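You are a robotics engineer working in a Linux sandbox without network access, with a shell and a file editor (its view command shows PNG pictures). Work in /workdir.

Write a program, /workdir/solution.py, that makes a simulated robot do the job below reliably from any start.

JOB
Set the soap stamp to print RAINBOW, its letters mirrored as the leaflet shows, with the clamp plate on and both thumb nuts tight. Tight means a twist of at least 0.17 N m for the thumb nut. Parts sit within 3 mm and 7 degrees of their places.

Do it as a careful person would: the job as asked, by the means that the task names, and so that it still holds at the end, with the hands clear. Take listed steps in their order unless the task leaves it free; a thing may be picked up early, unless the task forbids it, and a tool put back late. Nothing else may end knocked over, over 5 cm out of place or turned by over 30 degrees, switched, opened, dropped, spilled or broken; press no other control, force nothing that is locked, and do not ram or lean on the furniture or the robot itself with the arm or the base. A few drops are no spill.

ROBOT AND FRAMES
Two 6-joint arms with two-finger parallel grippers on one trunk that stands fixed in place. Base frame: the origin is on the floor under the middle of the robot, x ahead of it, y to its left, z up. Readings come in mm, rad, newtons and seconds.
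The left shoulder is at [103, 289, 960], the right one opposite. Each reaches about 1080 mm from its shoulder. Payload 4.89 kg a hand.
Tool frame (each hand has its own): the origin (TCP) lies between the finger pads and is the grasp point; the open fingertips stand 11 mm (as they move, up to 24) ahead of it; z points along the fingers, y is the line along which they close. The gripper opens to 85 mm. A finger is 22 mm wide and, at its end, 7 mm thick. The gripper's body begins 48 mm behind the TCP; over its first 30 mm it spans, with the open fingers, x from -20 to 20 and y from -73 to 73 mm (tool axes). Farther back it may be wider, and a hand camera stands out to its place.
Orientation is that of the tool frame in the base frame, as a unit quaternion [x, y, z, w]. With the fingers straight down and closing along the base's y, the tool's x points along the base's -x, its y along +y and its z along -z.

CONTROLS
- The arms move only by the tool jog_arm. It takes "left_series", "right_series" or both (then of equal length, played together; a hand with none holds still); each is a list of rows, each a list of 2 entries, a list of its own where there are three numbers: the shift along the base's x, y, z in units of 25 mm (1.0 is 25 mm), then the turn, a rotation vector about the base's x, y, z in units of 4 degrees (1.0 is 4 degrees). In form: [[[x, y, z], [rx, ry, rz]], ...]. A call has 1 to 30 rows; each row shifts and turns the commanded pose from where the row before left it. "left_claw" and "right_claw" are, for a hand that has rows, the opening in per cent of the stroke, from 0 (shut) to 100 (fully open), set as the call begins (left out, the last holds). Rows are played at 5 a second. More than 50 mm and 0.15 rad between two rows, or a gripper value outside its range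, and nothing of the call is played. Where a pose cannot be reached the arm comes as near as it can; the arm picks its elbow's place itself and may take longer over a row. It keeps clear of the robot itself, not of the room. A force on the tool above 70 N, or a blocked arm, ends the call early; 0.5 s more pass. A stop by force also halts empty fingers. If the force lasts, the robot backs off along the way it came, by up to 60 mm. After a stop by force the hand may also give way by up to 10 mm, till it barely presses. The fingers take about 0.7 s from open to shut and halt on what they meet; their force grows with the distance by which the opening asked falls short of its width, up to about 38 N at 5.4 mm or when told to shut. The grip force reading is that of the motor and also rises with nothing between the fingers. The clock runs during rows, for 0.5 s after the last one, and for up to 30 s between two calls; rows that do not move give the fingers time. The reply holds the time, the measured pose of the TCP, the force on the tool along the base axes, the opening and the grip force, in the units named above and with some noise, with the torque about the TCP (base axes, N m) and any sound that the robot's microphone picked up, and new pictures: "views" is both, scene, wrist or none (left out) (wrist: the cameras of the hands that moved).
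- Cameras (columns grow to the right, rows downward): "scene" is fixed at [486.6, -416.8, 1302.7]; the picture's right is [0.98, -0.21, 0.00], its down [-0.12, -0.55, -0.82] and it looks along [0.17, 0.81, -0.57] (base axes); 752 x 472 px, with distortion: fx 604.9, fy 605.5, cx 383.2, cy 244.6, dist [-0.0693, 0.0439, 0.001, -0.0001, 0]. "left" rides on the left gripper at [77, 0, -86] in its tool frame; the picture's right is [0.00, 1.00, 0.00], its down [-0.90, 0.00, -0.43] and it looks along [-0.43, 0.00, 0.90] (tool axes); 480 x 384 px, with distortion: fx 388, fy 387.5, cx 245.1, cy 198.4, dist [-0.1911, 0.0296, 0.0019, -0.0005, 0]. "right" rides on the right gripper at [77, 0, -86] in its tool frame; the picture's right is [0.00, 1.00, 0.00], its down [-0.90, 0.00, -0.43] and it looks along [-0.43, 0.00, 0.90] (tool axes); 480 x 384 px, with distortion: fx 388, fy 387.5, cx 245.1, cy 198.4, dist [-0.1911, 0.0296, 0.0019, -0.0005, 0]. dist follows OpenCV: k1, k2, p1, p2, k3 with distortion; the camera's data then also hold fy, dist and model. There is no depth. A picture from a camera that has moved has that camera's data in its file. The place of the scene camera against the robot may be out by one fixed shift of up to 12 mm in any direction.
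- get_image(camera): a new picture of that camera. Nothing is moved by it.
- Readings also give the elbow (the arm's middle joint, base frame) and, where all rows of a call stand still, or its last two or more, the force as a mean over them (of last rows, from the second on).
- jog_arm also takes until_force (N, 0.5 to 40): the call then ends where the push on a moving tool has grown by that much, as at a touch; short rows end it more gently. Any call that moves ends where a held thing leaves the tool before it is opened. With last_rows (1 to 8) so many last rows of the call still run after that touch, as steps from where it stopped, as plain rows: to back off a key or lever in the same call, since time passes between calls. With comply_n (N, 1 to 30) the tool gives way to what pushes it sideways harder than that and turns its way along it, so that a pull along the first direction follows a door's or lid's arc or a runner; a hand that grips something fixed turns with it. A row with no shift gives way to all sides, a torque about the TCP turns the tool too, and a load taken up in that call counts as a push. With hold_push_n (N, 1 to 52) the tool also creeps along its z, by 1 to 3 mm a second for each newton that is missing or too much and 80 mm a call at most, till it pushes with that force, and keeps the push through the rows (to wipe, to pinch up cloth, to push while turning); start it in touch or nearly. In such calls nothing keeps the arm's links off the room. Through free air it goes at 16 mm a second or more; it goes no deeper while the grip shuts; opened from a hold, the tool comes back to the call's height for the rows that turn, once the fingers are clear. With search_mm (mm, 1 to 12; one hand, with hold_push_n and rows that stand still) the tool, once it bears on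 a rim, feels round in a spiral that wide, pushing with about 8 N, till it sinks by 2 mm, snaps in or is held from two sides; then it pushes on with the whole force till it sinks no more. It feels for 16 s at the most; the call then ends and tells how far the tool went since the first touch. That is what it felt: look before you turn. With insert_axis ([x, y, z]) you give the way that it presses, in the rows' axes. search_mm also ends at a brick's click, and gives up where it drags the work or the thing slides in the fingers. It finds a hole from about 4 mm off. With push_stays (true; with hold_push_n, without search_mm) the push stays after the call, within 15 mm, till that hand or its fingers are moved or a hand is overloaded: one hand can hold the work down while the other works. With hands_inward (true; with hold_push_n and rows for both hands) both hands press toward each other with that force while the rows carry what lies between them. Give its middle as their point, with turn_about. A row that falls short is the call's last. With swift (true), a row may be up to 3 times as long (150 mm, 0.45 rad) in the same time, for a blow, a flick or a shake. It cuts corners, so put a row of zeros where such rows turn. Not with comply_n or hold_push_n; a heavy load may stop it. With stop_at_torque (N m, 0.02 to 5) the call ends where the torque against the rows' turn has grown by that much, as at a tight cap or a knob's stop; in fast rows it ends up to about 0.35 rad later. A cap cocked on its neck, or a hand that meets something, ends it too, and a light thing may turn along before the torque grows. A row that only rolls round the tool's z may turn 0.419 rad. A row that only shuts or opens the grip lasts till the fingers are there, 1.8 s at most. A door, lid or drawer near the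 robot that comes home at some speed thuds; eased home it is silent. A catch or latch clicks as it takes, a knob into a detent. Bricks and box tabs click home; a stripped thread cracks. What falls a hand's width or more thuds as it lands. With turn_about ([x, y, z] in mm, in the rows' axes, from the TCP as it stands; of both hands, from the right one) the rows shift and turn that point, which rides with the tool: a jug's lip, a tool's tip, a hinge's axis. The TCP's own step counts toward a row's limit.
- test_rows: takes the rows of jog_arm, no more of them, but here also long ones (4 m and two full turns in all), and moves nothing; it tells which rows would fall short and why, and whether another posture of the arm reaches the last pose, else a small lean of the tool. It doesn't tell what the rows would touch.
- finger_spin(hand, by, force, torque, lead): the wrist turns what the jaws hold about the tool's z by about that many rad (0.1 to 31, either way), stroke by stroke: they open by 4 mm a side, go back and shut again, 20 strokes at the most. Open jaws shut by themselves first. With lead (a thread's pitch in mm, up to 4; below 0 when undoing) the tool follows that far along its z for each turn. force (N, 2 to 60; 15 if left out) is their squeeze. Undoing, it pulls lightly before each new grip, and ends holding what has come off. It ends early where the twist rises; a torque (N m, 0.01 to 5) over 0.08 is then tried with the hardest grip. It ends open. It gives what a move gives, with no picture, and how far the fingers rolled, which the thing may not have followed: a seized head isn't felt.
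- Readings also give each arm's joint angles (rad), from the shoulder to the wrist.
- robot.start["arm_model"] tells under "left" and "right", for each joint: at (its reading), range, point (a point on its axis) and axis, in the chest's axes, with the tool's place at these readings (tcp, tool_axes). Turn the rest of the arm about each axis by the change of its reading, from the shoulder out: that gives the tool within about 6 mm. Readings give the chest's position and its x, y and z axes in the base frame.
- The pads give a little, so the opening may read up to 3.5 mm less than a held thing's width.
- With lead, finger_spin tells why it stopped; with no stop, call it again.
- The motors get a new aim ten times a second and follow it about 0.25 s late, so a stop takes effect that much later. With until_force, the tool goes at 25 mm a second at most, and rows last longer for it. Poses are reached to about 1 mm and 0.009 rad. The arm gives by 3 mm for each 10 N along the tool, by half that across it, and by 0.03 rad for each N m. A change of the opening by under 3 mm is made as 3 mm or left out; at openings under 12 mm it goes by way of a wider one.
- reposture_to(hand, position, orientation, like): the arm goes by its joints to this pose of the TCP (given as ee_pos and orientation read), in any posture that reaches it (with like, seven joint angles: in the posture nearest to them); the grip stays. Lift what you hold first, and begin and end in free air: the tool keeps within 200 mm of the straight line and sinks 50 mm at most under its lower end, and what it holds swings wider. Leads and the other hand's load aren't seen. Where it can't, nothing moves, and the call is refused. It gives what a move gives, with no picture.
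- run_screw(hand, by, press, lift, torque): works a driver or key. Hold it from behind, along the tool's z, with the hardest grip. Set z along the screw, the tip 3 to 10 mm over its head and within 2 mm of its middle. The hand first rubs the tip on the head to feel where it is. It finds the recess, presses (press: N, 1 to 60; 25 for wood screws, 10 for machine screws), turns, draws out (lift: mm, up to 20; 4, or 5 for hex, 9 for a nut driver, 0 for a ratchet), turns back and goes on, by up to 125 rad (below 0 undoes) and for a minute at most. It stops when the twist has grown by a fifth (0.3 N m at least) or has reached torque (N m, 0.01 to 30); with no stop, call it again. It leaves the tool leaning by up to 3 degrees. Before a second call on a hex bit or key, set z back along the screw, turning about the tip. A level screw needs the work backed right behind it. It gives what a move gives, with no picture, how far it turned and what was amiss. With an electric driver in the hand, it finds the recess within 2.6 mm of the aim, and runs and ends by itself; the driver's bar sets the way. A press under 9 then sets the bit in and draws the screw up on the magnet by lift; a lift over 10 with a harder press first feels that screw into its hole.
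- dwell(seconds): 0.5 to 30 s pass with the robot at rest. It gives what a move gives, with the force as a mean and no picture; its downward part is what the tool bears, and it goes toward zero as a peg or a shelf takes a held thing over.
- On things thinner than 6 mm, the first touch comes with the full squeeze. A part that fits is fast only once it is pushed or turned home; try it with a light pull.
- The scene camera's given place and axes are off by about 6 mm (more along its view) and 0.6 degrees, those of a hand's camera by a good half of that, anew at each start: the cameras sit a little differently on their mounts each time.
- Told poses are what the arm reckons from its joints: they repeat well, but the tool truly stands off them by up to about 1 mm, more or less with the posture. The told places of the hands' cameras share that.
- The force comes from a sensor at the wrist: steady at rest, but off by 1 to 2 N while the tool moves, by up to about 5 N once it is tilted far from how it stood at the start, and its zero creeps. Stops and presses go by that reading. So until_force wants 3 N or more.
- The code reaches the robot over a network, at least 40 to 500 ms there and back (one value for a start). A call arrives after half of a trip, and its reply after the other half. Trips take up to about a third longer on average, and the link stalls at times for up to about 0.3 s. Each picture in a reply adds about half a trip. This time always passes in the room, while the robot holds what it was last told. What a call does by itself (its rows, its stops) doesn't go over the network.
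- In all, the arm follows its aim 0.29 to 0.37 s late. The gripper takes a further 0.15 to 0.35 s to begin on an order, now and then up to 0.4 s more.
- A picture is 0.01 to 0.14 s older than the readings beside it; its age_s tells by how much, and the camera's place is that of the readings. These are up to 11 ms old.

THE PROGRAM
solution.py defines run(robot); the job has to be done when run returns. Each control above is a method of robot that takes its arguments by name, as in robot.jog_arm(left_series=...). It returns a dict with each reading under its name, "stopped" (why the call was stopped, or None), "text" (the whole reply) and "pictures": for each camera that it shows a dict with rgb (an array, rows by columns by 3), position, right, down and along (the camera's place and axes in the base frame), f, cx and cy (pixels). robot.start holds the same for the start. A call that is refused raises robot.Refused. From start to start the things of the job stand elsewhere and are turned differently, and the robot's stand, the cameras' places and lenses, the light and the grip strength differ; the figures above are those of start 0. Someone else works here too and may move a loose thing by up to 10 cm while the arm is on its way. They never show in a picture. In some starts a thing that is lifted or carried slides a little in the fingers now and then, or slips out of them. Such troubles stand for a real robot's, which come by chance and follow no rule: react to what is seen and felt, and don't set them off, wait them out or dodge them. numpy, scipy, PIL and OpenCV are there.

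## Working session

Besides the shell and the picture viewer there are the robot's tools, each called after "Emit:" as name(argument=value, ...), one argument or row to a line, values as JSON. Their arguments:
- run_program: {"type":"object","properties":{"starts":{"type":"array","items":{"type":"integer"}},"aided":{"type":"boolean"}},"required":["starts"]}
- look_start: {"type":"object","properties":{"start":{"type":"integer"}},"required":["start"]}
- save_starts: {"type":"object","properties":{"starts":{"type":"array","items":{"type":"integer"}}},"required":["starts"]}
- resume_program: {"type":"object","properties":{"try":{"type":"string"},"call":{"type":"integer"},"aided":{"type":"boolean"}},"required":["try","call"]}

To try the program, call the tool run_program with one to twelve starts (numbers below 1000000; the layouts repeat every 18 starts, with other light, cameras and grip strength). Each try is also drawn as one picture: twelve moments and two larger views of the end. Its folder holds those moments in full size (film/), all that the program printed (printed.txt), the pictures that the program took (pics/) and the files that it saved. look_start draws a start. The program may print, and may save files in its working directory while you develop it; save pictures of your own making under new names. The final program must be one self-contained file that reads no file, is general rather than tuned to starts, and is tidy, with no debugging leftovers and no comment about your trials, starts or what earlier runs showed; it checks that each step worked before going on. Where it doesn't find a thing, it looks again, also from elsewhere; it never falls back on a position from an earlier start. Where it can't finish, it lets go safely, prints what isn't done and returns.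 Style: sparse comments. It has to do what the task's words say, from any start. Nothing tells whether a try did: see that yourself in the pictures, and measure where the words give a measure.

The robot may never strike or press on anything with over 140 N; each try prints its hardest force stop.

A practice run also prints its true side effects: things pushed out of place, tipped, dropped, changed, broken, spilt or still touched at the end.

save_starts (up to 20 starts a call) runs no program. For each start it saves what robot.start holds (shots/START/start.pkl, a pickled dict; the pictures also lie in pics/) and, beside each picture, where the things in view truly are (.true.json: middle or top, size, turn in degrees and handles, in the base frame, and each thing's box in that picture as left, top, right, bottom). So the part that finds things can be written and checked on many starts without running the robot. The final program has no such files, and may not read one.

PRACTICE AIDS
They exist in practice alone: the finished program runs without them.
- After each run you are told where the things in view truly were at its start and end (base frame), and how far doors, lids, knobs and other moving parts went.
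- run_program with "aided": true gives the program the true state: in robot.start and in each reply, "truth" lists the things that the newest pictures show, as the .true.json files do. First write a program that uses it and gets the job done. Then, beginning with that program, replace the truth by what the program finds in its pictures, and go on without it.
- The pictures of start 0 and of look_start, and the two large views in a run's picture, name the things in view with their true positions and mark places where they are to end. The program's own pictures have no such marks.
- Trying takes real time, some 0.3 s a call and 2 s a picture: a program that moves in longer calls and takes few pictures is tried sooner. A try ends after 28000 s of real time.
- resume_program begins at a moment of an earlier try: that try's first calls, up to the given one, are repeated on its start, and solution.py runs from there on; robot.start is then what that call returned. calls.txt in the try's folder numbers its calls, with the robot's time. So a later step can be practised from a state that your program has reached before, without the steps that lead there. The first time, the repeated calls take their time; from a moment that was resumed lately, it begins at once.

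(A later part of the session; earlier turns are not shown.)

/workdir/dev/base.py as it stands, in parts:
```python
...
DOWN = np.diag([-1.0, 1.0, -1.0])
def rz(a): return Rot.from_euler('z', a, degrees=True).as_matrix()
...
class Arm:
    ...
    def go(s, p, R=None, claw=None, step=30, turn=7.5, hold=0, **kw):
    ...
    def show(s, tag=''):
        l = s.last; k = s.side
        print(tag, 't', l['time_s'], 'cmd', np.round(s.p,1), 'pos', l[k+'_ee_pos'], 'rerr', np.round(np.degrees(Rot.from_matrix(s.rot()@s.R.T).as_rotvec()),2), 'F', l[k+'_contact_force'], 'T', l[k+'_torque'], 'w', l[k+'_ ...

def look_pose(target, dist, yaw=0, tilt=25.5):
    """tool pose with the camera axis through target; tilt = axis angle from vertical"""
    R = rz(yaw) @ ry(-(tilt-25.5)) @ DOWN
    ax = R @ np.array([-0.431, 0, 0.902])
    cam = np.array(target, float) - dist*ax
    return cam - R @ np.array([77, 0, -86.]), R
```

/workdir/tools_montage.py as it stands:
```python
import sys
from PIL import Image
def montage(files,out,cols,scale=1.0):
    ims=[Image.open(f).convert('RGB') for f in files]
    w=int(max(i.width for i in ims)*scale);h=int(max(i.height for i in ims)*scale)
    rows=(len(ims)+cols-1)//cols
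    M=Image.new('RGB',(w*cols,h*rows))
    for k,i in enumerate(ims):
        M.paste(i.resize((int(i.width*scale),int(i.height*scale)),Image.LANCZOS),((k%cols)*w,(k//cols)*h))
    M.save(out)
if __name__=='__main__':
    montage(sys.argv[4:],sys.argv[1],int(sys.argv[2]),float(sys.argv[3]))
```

View /workdir/view/a.png

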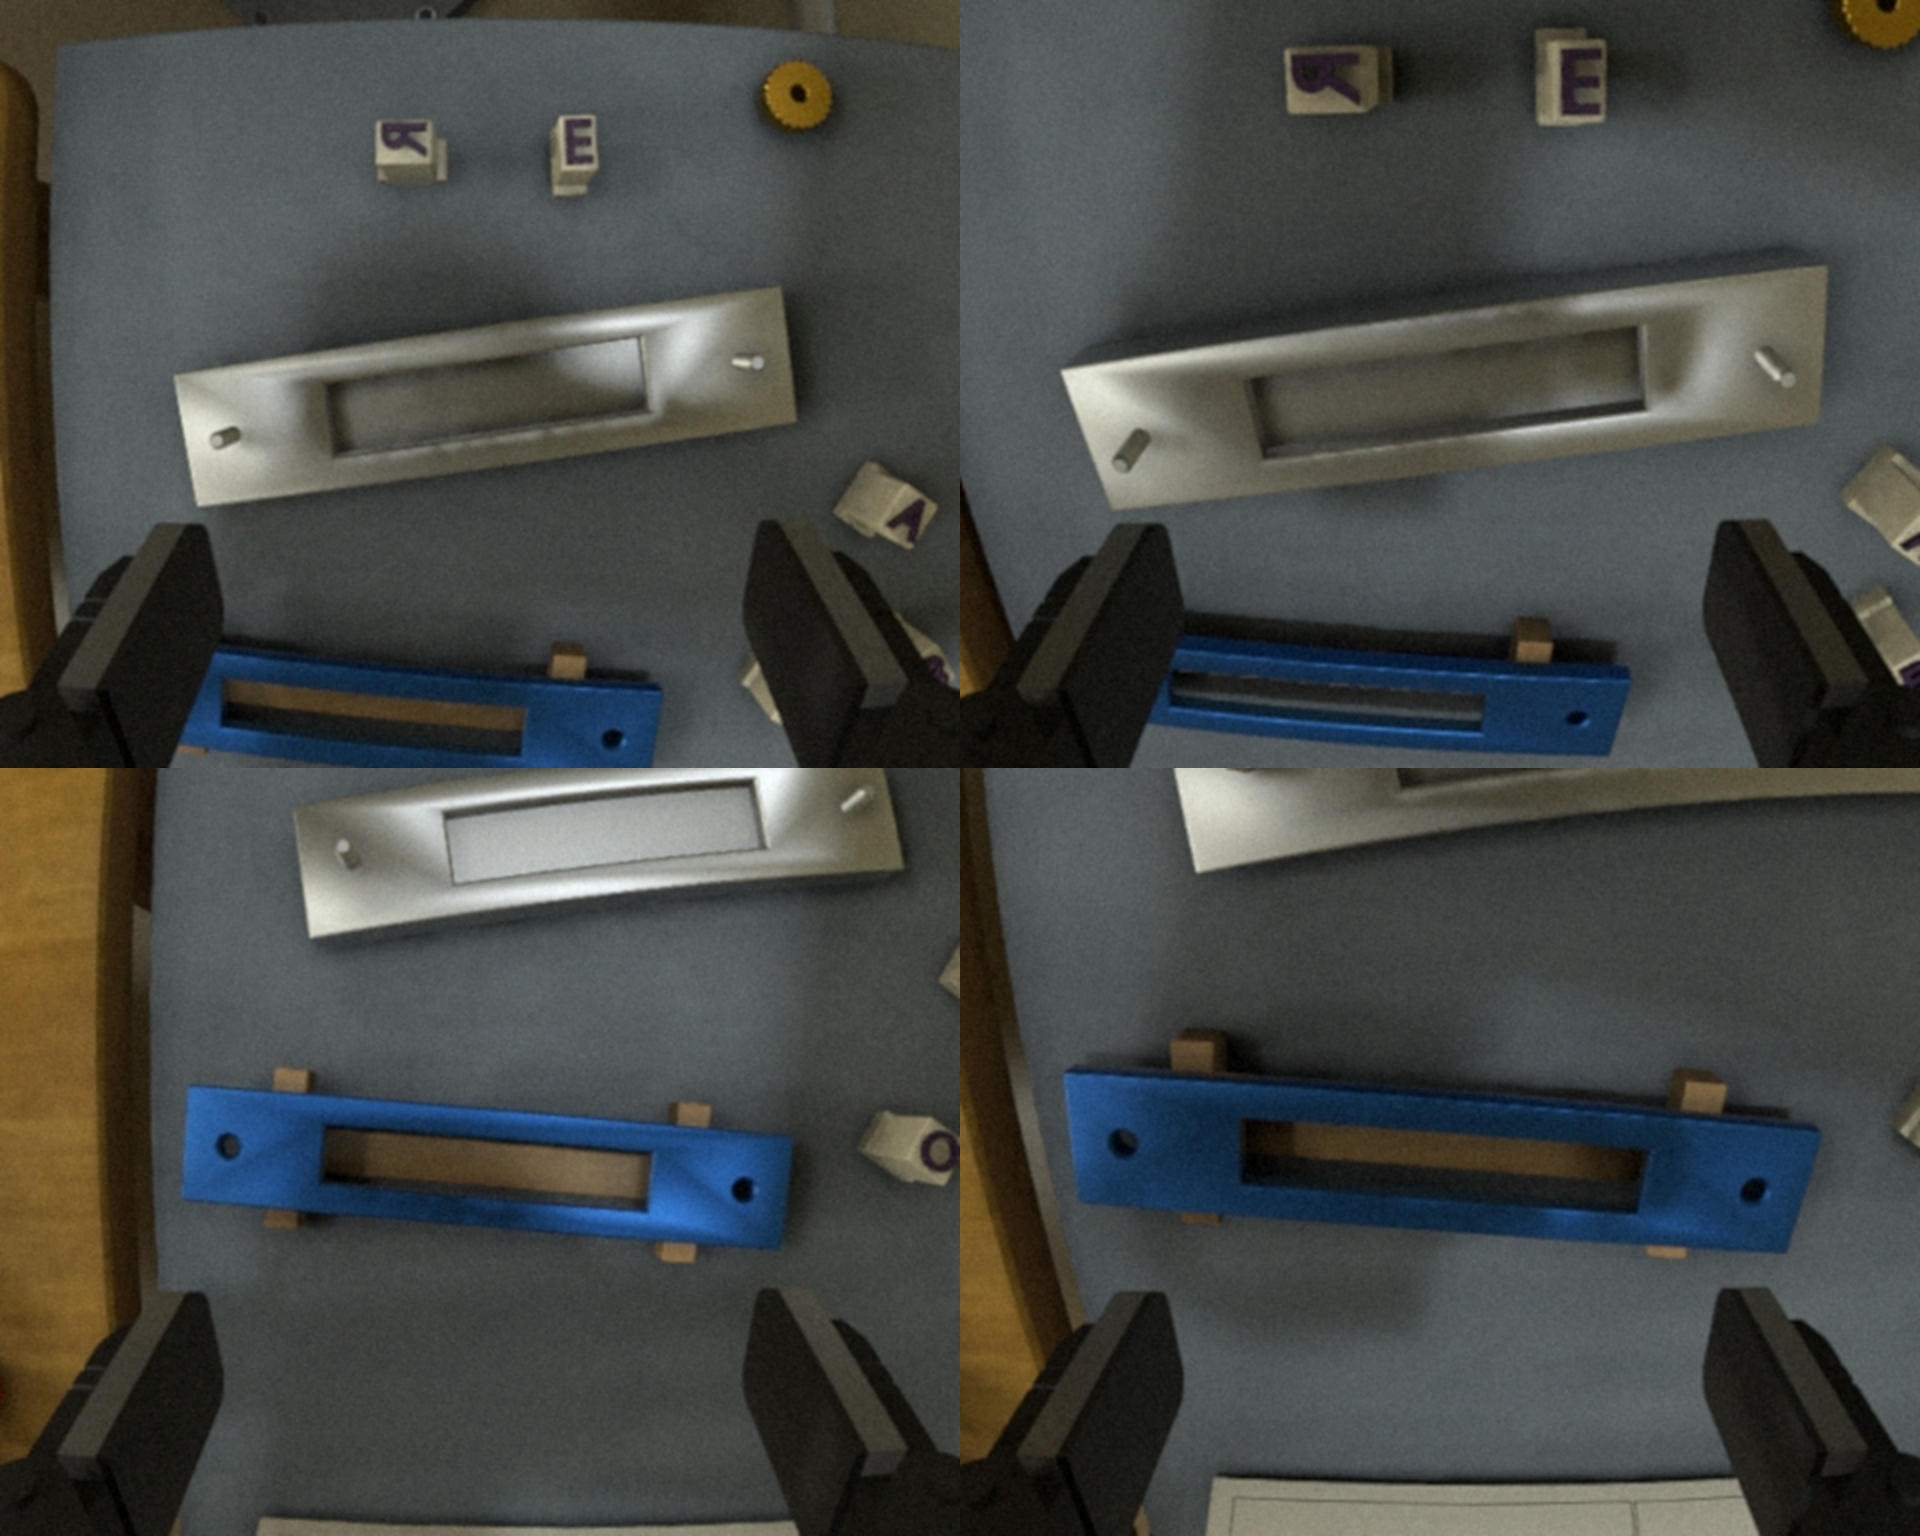

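View /workdir/view/b.png

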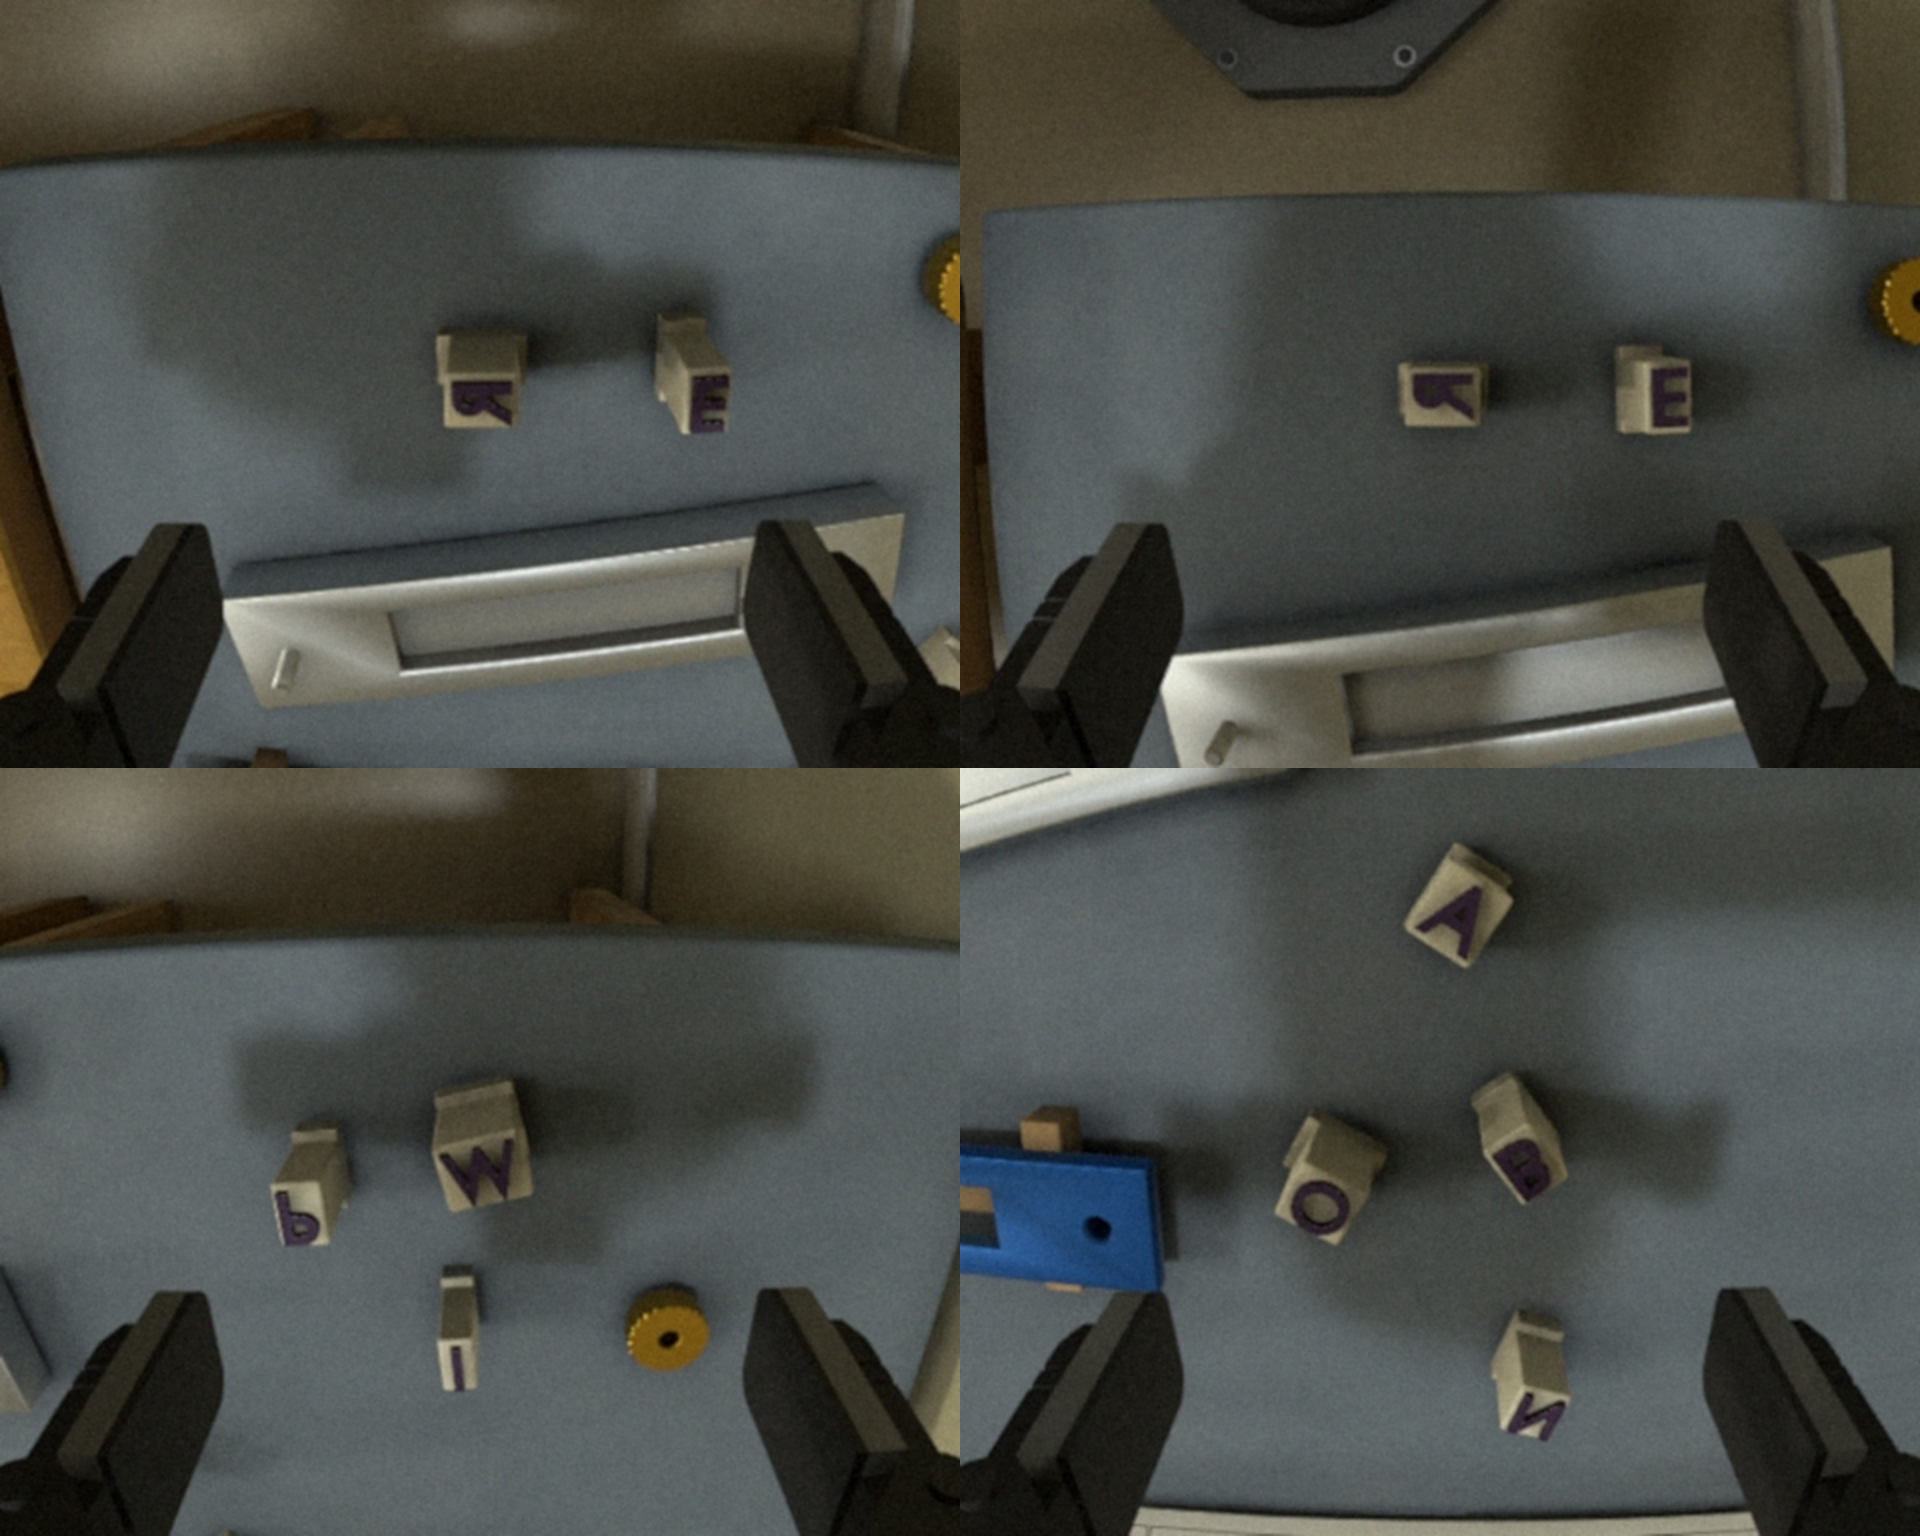

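View /workdir/view/c.png

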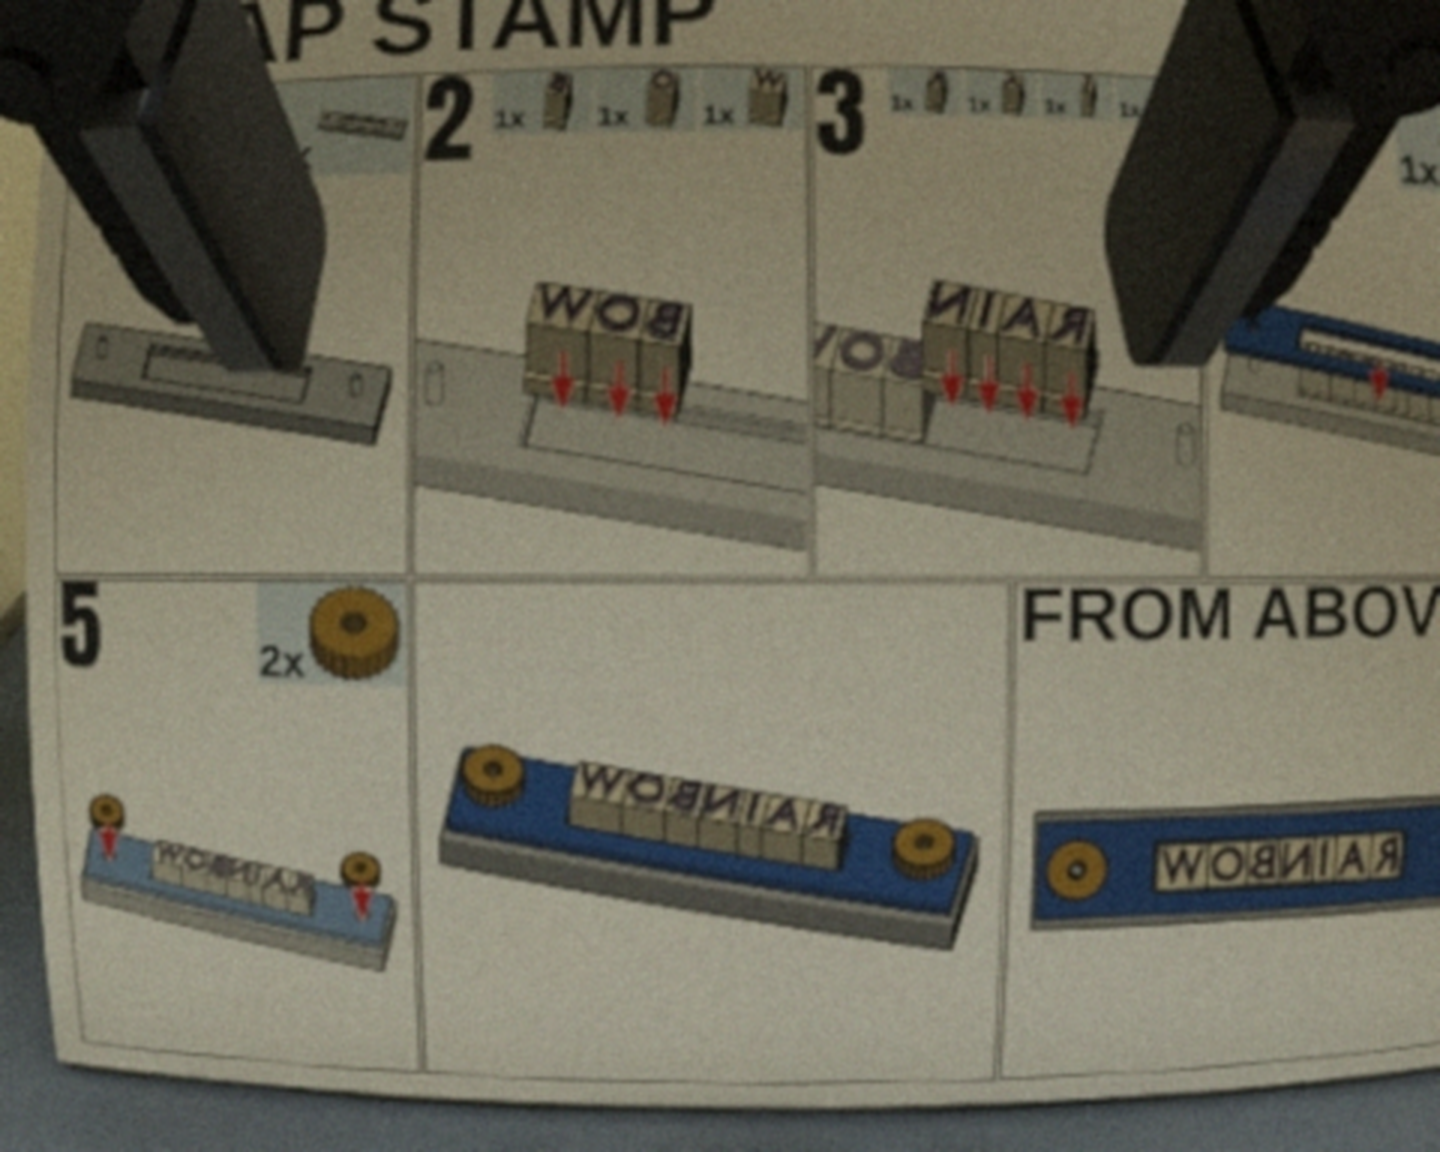

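```bash
cd /workdir; cat > dev/e2.py <<'E'
def run(robot):
    L = Arm(robot, 'left'); Rr = Arm(robot, 'right')
    Rr.go([450,-330,1080])
    log=[]
    V=[([531,442,762],150,14,65),([531,442,762],160,-60,65),([531,442,762],150,104,45),([531,442,772],145,104,15),([511,291,750],160,0,65),([511,291,750],145,0,15),
       ([536,153,762],150,0,65),([536,153,772],145,90,15),([536,208,772],145,0,15),([543,396,772],145,0,15),([591,434,772],145,0,15),([660,324,772],145,0,15),([729,290,772],145,0,15),([719,341,772],145,0,15),([798,347,772],145,0,15),
       ([607,265,765],160,0,65),([612,230,758],160,8,30),([626,126,758],160,8,30),([619,178,758],170,98,30),([619,178,758],170,-82,30),([619,178,758],170,8,10),([619,178,758],220,-130,25),([619,178,758],220,60,45),([619,178,758],220,-40,45),
       ([735,136,760],170,85,30),([735,136,760],170,-95,30),([740,200,760],160,-5,10),([730,70,760],160,-5,10),([735,136,760],200,0,55)]
    for tgt, d, yaw, tilt in V:
        p,R = look_pose(tgt,d,yaw,tilt)
        if np.linalg.norm(p-L.p)>60 or np.linalg.norm(Rot.from_matrix(R@L.R.T).as_rotvec())>0.5:
            L.go([L.p[0],L.p[1],max(L.p[2],880)]); 
            mid=Rot.from_matrix(rz(0)@DOWN)
            if np.linalg.norm(Rot.from_matrix(R@L.R.T).as_rotvec())>2.5: L.go(L.p,DOWN)
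            L.go([p[0],p[1],max(p[2],880)],R)
        r = L.go(p,R,hold=4,views='wrist'); L.show(str(tgt))
        log.append(r)
    L.go([600,300,880],DOWN)
    for k in range(4):
        robot_r=L.go(L.p,hold=1,views='wrist'); L.show('still'); log.append(robot_r)
    for d in [[.2,0,0]]*4+[[-.2,0,0]]*6+[[0,.2,0]]*4+[[0,-.2,0]]*6+[[0,0,.3]]*3+[[0,0,-.3]]*4:
        L.go(L.p+d,hold=2); L.show('small')
    for w in [60,40,34,30,26,20,10,0]:
        r=L.go(L.p,claw=w,hold=7,views='wrist'); L.show('claw'); log.append(r)
    pickle.dump(log,open('log.pkl','wb'))
E
cat dev/base.py dev/e2.py > solution.py
```

```text
(no output)
```

Emit:
run_program(
  starts=[0],
)

```text
start 0: the program ran to its end; ended at 237 s after 129 calls; force stops 0; side effects: none; picture: runs/004_start0/film.png
truly, at the start (base frame, mm): stamp holder middle [619.0, 178.0, 758.0], turned -82.0 degrees; w letter block middle [531.0, 442.0, 758.0], turned 104.0 degrees; o letter block middle [729.0, 290.0, 758.0], turned -32.0 degrees; b letter block middle [719.0, 341.0, 758.0], turned -55.0 degrees; n letter block middle [798.0, 347.0, 758.0], turned 70.0 degrees; i letter block middle [591.0, 434.0, 758.0], turned -86.0 degrees; a letter block middle [660.0, 324.0, 758.0], turned 57.0 degrees; r letter block middle [536.0, 153.0, 758.0], turned 180.0 degrees; clamp plate middle [735.0, 136.0, 758.0], turned -95.0 degrees; thumb nut middle [511.0, 291.0, 747.0], turned -178.0 degrees; thumb nut middle [599.0, 498.0, 747.0], turned 111.0 degrees; p letter block middle [543.0, 396.0, 758.0], turned -87.0 degrees; lid middle [767.0, -100.0, 845.0], turned -20.0 degrees; lid middle [818.0, -62.0, 845.0], turned -40.0 degrees; e letter block middle [536.0, 208.0, 758.0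], turned -88.0 degrees; purple dye bottle middle [767.0, -100.0, 805.0], turned -20.0 degrees
truly, at the end (base frame, mm): stamp holder middle [619.0, 178.0, 758.0], turned -82.0 degrees; w letter block middle [531.0, 442.0, 758.0], turned 104.0 degrees; o letter block middle [729.0, 290.0, 758.0], turned -32.0 degrees; b letter block middle [719.0, 341.0, 758.0], turned -55.0 degrees; n letter block middle [798.0, 347.0, 758.0], turned 70.0 degrees; i letter block middle [591.0, 434.0, 758.0], turned -86.0 degrees; a letter block middle [660.0, 324.0, 758.0], turned 57.0 degrees; r letter block middle [536.0, 153.0, 758.0], turned 180.0 degrees; clamp plate middle [735.0, 136.0, 758.0], turned -95.0 degrees; thumb nut middle [511.0, 291.0, 747.0], turned -178.0 degrees; thumb nut middle [599.0, 498.0, 747.0], turned 111.0 degrees; e letter block middle [536.0, 208.0, 758.0], turned -88.0 degrees; p letter block middle [543.0, 396.0, 758.0], turned -87.0 degrees; plate rest middle [735.0, 136.0, 747.0], turned -95.0 degrees; leaflet middle [974.0, 255.0, 873.0], turned -91.0 degrees; lid middle [818.0, -62.0, 845.0], turned -40.0 degrees
0, 1.922, 2.238, 1.573, -0.024] stop None
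small t 211.2 cmd [599.6 299.6 880.6] pos [603.0, 299.5, 880.6] rerr [ 0.11 -0.11  0.  ] F [0.3, 0.3, 0.8] T [-0.04, 0.05, 0.0] w 85.0 gf 0.0 q [-0.024, 0.312, 0.0, 1.922, 2.238, 1.573, -0.024] stop None
small t 212.5 cmd [599.6 299.6 880.3] pos [603.0, 299.5, 880.6] rerr [ 0.11 -0.11  0.  ] F [0.1, 0.1, 0.8] T [-0.02, 0.01, -0.01] w 85.0 gf 0.0 q [-0.024, 0.312, 0.0, 1.922, 2.238, 1.573, -0.024] stop None
small t 213.8 cmd [599.6 299.6 880. ] pos [603.0, 299.5, 880.6] rerr [ 0.11 -0.11  0.  ] F [0.2, 0.1, 0.7] T [-0.01, 0.02, -0.01] w 85.0 gf 0.0 q [-0.024, 0.312, 0.0, 1.922, 2.238, 1.573, -0.024] stop None
small t 215.0 cmd [599.6 299.6 879.7] pos [602.8, 298.6, 879.8] rerr [ 0.11 -0.11  0.  ] F [0.0, 1.0, 0.7] T [-0.14, -0.01, 0.0] w 85.0 gf 0.1 q [-0.023, 0.314, 0.0, 1.923, 2.239, 1.573, -0.023] stop None
claw t 217.9 cmd [599.6 299.6 879.7] pos [602.9, 299.5, 879.9] rerr [ 0.11 -0.11  0.  ] F [0.2, 0.4, 0.4] T [-0.05, 0.03, 0.0] w 60.5 gf 0.0 q [-0.024, 0.314, 0.0, 1.923, 2.239, 1.573, -0.024] stop None
claw t 220.8 cmd [599.6 299.6 879.7] pos [602.9, 299.5, 879.9] rerr [ 0.11 -0.11  0.  ] F [-0.1, 0.8, 0.9] T [-0.11, -0.02, 0.0] w 40.2 gf 0.1 q [-0.024, 0.314, 0.0, 1.923, 2.239, 1.573, -0.024] stop None
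claw t 223.4 cmd [599.6 299.6 879.7] pos [602.9, 299.5, 879.9] rerr [ 0.11 -0.11  0.  ] F [-0.1, 0.4, 0.7] T [-0.05, -0.02, -0.01] w 34.3 gf 0.1 q [-0.024, 0.314, 0.0, 1.923, 2.239, 1.573, -0.024] stop None
claw t 226.1 cmd [599.6 299.6 879.7] pos [602.9, 299.5, 879.9] rerr [ 0.11 -0.11  0.  ] F [-0.1, 0.3, 1.0] T [-0.03, -0.02, 0.0] w 30.4 gf 0.0 q [-0.024, 0.314, 0.0, 1.923, 2.239, 1.573, -0.024] stop None
claw t 228.8 cmd [599.6 299.6 879.7] pos [602.9, 299.5, 879.9] rerr [ 0.11 -0.11  0.  ] F [0.2, 0.4, 0.7] T [-0.04, 0.02, 0.0] w 26.2 gf 0.0 q [-0.024, 0.314, 0.0, 1.923, 2.239, 1.573, -0.024] stop None
claw t 231.5 cmd [599.6 299.6 879.7] pos [602.9, 299.5, 879.9] rerr [ 0.11 -0.11  0.  ] F [-0.2, 0.7, 0.8] T [-0.1, -0.03, 0.0] w 20.3 gf 0.0 q [-0.024, 0.314, 0.0, 1.923, 2.239, 1.573, -0.024] stop None
claw t 234.2 cmd [599.6 299.6 879.7] pos [602.9, 299.5, 879.9] rerr [ 0.11 -0.11  0.  ] F [-0.3, 0.3, 0.7] T [-0.05, -0.05, 0.0] w 10.5 gf 0.1 q [-0.024, 0.314, 0.0, 1.923, 2.239, 1.573, -0.024] stop None
claw t 236.9 cmd [599.6 299.6 879.7] pos [602.9, 299.5, 879.9] rerr [ 0.11 -0.11  0.  ] F [-0.3, 0.6, 0.7] T [-0.09, -0.06, 0.0] w 0.0 gf 27.6 q [-0.024, 0.314, 0.0, 1.923, 2.239, 1.573, -0.024] stop None
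```

```bash
cd /workdir; cut -c1-110 runs/004_start0/printed.txt | sed -e 's/ F \[.*//' | head -62;  python3 tools_montage.py view/a.png 3 1.35 $(ls runs/004_start0/pics/*left.png | sed -n '2,8p;17,18p'); cp runs/004_start0/log.pkl dev/log004.pkl
```

```text
[531, 442, 762] t 7.6 cmd [509.8 436.7 807.9] pos [509.3, 436.5, 808.1] rerr [ 0.16 -0.05 -0.15]
STOP stopped in row 8 (left hand): the arm was blocked (forearm on something outside); the commanded pose is n
STOP stopped in row 2 (left hand): the arm was blocked (forearm on something outside); the commanded pose is n
[531, 442, 762] t 12.7 cmd [511.1 440.  874.9] pos [511.1, 440.0, 874.9] rerr [0. 0. 0.]
[531, 442, 762] t 20.1 cmd [532.2 437.3 812.6] pos [532.3, 437.7, 812.7] rerr [ 0.09  0.17 -0.04]
STOP stopped in row 4 (left hand): the arm was blocked (forearm on something outside); the commanded pose is n
STOP stopped in row 3 (left hand): the arm was blocked; the commanded pose is now the measured one
[531, 442, 772] t 24.9 cmd [525.8 452.  853.8] pos [525.8, 452.0, 853.8] rerr [0. 0. 0.]
[511, 291, 750] t 31.5 cmd [480.1 291.  800.1] pos [480.8, 291.7, 800.2] rerr [ 0.25  0.13 -0.03]
[511, 291, 750] t 36.9 cmd [533.4 291.  791.4] pos [533.7, 291.6, 791.9] rerr [ 0.11 -0.29 -0.01]
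[536, 153, 762] t 42.3 cmd [514.2 153.  807.9] pos [514.4, 153.8, 808.6] rerr [-0.11  0.09 -0.04]
[536, 153, 772] t 49.1 cmd [536.  175.4 813.4] pos [537.0, 176.4, 813.5] rerr [ 0.28 -0.02 -0.24]
[536, 208, 772] t 55.5 cmd [558.4 208.  813.4] pos [559.7, 208.5, 813.7] rerr [-0.31 -0.17  0.37]
[543, 396, 772] t 60.9 cmd [565.4 396.  813.4] pos [566.4, 397.1, 813.7] rerr [-0.02 -0.17 -0.23]
[591, 434, 772] t 65.5 cmd [613.4 434.  813.4] pos [615.1, 435.0, 813.4] rerr [-0.02 -0.17 -0.23]
[660, 324, 772] t 70.7 cmd [682.4 324.  813.4] pos [683.5, 325.4, 814.0] rerr [-0.02 -0.17 -0.23]
[729, 290, 772] t 75.3 cmd [751.4 290.  813.4] pos [752.6, 291.2, 813.7] rerr [-0.02 -0.17 -0.23]
[719, 341, 772] t 77.2 cmd [741.4 341.  813.4] pos [743.0, 342.2, 813.4] rerr [-0.02 -0.17 -0.23]
[798, 347, 772] t 81.9 cmd [820.4 347.  813.4] pos [821.3, 348.3, 813.3] rerr [-0.02 -0.17 -0.23]
[607, 265, 765] t 87.9 cmd [576.1 265.  815.1] pos [577.6, 266.1, 815.0] rerr [ 0.15 -0.02 -0.07]
[612, 230, 758] t 92.9 cmd [615.4 230.5 816.8] pos [617.3, 231.8, 817.0] rerr [-0.21  0.01  0.14]
[626, 126, 758] t 97.7 cmd [629.4 126.5 816.8] pos [631.3, 128.2, 816.5] rerr [-0.21  0.01  0.14]
[619, 178, 758] t 104.0 cmd [619.2 176.5 825.4] pos [620.7, 177.6, 825.5] rerr [ 0.13  0.11 -0.12]
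[619, 178, 758] t 113.3 cmd [618.8 179.5 825.4] pos [620.5, 181.0, 826.0] rerr [-0.36 -0.2   0.04]
[619, 178, 758] t 119.5 cmd [640.4 181.  821.9] pos [642.8, 181.8, 821.7] rerr [ 0.12 -0.06 -0.38]
[619, 178, 758] t 126.7 cmd [629.8 190.9 870.6] pos [631.6, 190.9, 870.7] rerr [-0.03  0.11 -0.1 ]
[619, 178, 758] t 135.9 cmd [591.8 130.9 858. ] pos [593.4, 130.6, 857.8] rerr [ 0.08  0.01 -0.2 ]
[619, 178, 758] t 141.9 cmd [577.4 212.9 858. ] pos [579.4, 213.6, 858.5] rerr [ 0.04 -0.26 -0.11]
[735, 136, 760] t 148.7 cmd [734.9 134.4 827.4] pos [737.6, 135.3, 827.3] rerr [ 0.21  0.03 -0.03]
[735, 136, 760] t 158.0 cmd [735.1 137.6 827.4] pos [737.8, 137.9, 827.5] rerr [ 0.11 -0.04 -0.11]
[740, 200, 760] t 164.4 cmd [763.2 198.  814.1] pos [766.0, 197.8, 814.2] rerr [-0.11  0.15 -0.07]
[730, 70, 760] t 169.4 cmd [753.2  68.  814.1] pos [756.3, 67.8, 813.8] rerr [-0.11  0.15 -0.07]
[735, 136, 760] t 174.6 cmd [680.5 136.  837.6] pos [683.6, 136.0, 837.7] rerr [ 0.05 -0.05  0.25]
still t 177.7 cmd [600. 300. 880.] pos [603.0, 299.6, 880.8] rerr [ 0.11 -0.11  0.  ]
still t 178.8 cmd [600. 300. 880.] pos [603.0, 299.6, 880.8] rerr [ 0.11 -0.11  0.  ]
still t 179.9 cmd [600. 300. 880.] pos [603.0, 299.6, 880.8] rerr [ 0.11 -0.11  0.  ]
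still t 180.9 cmd [600. 300. 880.] pos [603.0, 299.6, 880.8] rerr [ 0.11 -0.11  0.  ]
small t 182.2 cmd [600.2 300.  880. ] pos [603.0, 299.6, 880.8] rerr [ 0.11 -0.11  0.  ]
small t 183.5 cmd [600.4 300.  880. ] pos [603.0, 299.6, 880.8] rerr [ 0.11 -0.11  0.  ]
small t 184.8 cmd [600.6 300.  880. ] pos [603.9, 299.4, 880.8] rerr [ 0.11 -0.11  0.  ]
small t 186.0 cmd [600.8 300.  880. ] pos [603.9, 299.4, 880.8] rerr [ 0.11 -0.11  0.  ]
small t 187.3 cmd [600.6 300.  880. ] pos [603.9, 299.4, 880.8] rerr [ 0.11 -0.11  0.  ]
small t 188.5 cmd [600.4 300.  880. ] pos [603.9, 299.4, 880.8] rerr [ 0.11 -0.11  0.  ]
small t 189.8 cmd [600.2 300.  880. ] pos [602.9, 299.5, 880.7] rerr [ 0.11 -0.11  0.  ]
small t 191.0 cmd [600. 300. 880.] pos [603.0, 299.5, 880.6] rerr [ 0.11 -0.11  0.  ]
small t 192.3 cmd [599.8 300.  880. ] pos [603.0, 299.5, 880.6] rerr [ 0.11 -0.11  0.  ]
small t 193.5 cmd [599.6 300.  880. ] pos [603.0, 299.5, 880.6] rerr [ 0.11 -0.11  0.  ]
small t 194.8 cmd [599.6 300.2 880. ] pos [603.0, 299.5, 880.6] rerr [ 0.11 -0.11  0.  ]
small t 196.0 cmd [599.6 300.4 880. ] pos [603.0, 299.5, 880.6] rerr [ 0.11 -0.11  0.  ]
small t 197.3 cmd [599.6 300.6 880. ] pos [603.0, 299.5, 880.6] rerr [ 0.11 -0.11  0.  ]
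small t 198.6 cmd [599.6 300.8 880. ] pos [603.0, 299.5, 880.6] rerr [ 0.11 -0.11  0.  ]
small t 199.9 cmd [599.6 300.6 880. ] pos [603.0, 299.5, 880.6] rerr [ 0.11 -0.11  0.  ]
small t 201.2 cmd [599.6 300.4 880. ] pos [603.0, 299.5, 880.6] rerr [ 0.11 -0.11  0.  ]
small t 202.5 cmd [599.6 300.2 880. ] pos [603.0, 299.5, 880.6] rerr [ 0.11 -0.11  0.  ]
small t 203.7 cmd [599.6 300.  880. ] pos [603.0, 299.5, 880.6] rerr [ 0.11 -0.11  0.  ]
small t 205.0 cmd [599.6 299.8 880. ] pos [603.0, 299.5, 880.6] rerr [ 0.11 -0.11  0.  ]
small t 206.2 cmd [599.6 299.6 880. ] pos [603.0, 299.5, 880.6] rerr [ 0.11 -0.11  0.  ]
small t 207.5 cmd [599.6 299.6 880.3] pos [603.0, 299.5, 880.6] rerr [ 0.11 -0.11  0.  ]
small t 208.7 cmd [599.6 299.6 880.6] pos [603.0, 299.5, 880.6] rerr [ 0.11 -0.11  0.  ]
small t 210.0 cmd [599.6 299.6 880.9] pos [603.0, 299.5, 880.6] rerr [ 0.11 -0.11  0.  ]
small t 211.2 cmd [599.6 299.6 880.6] pos [603.0, 299.5, 880.6] rerr [ 0.11 -0.11  0.  ]
small t 212.5 cmd [599.6 299.6 880.3] pos [603.0, 299.5, 880.6] rerr [ 0.11 -0.11  0.  ]
```

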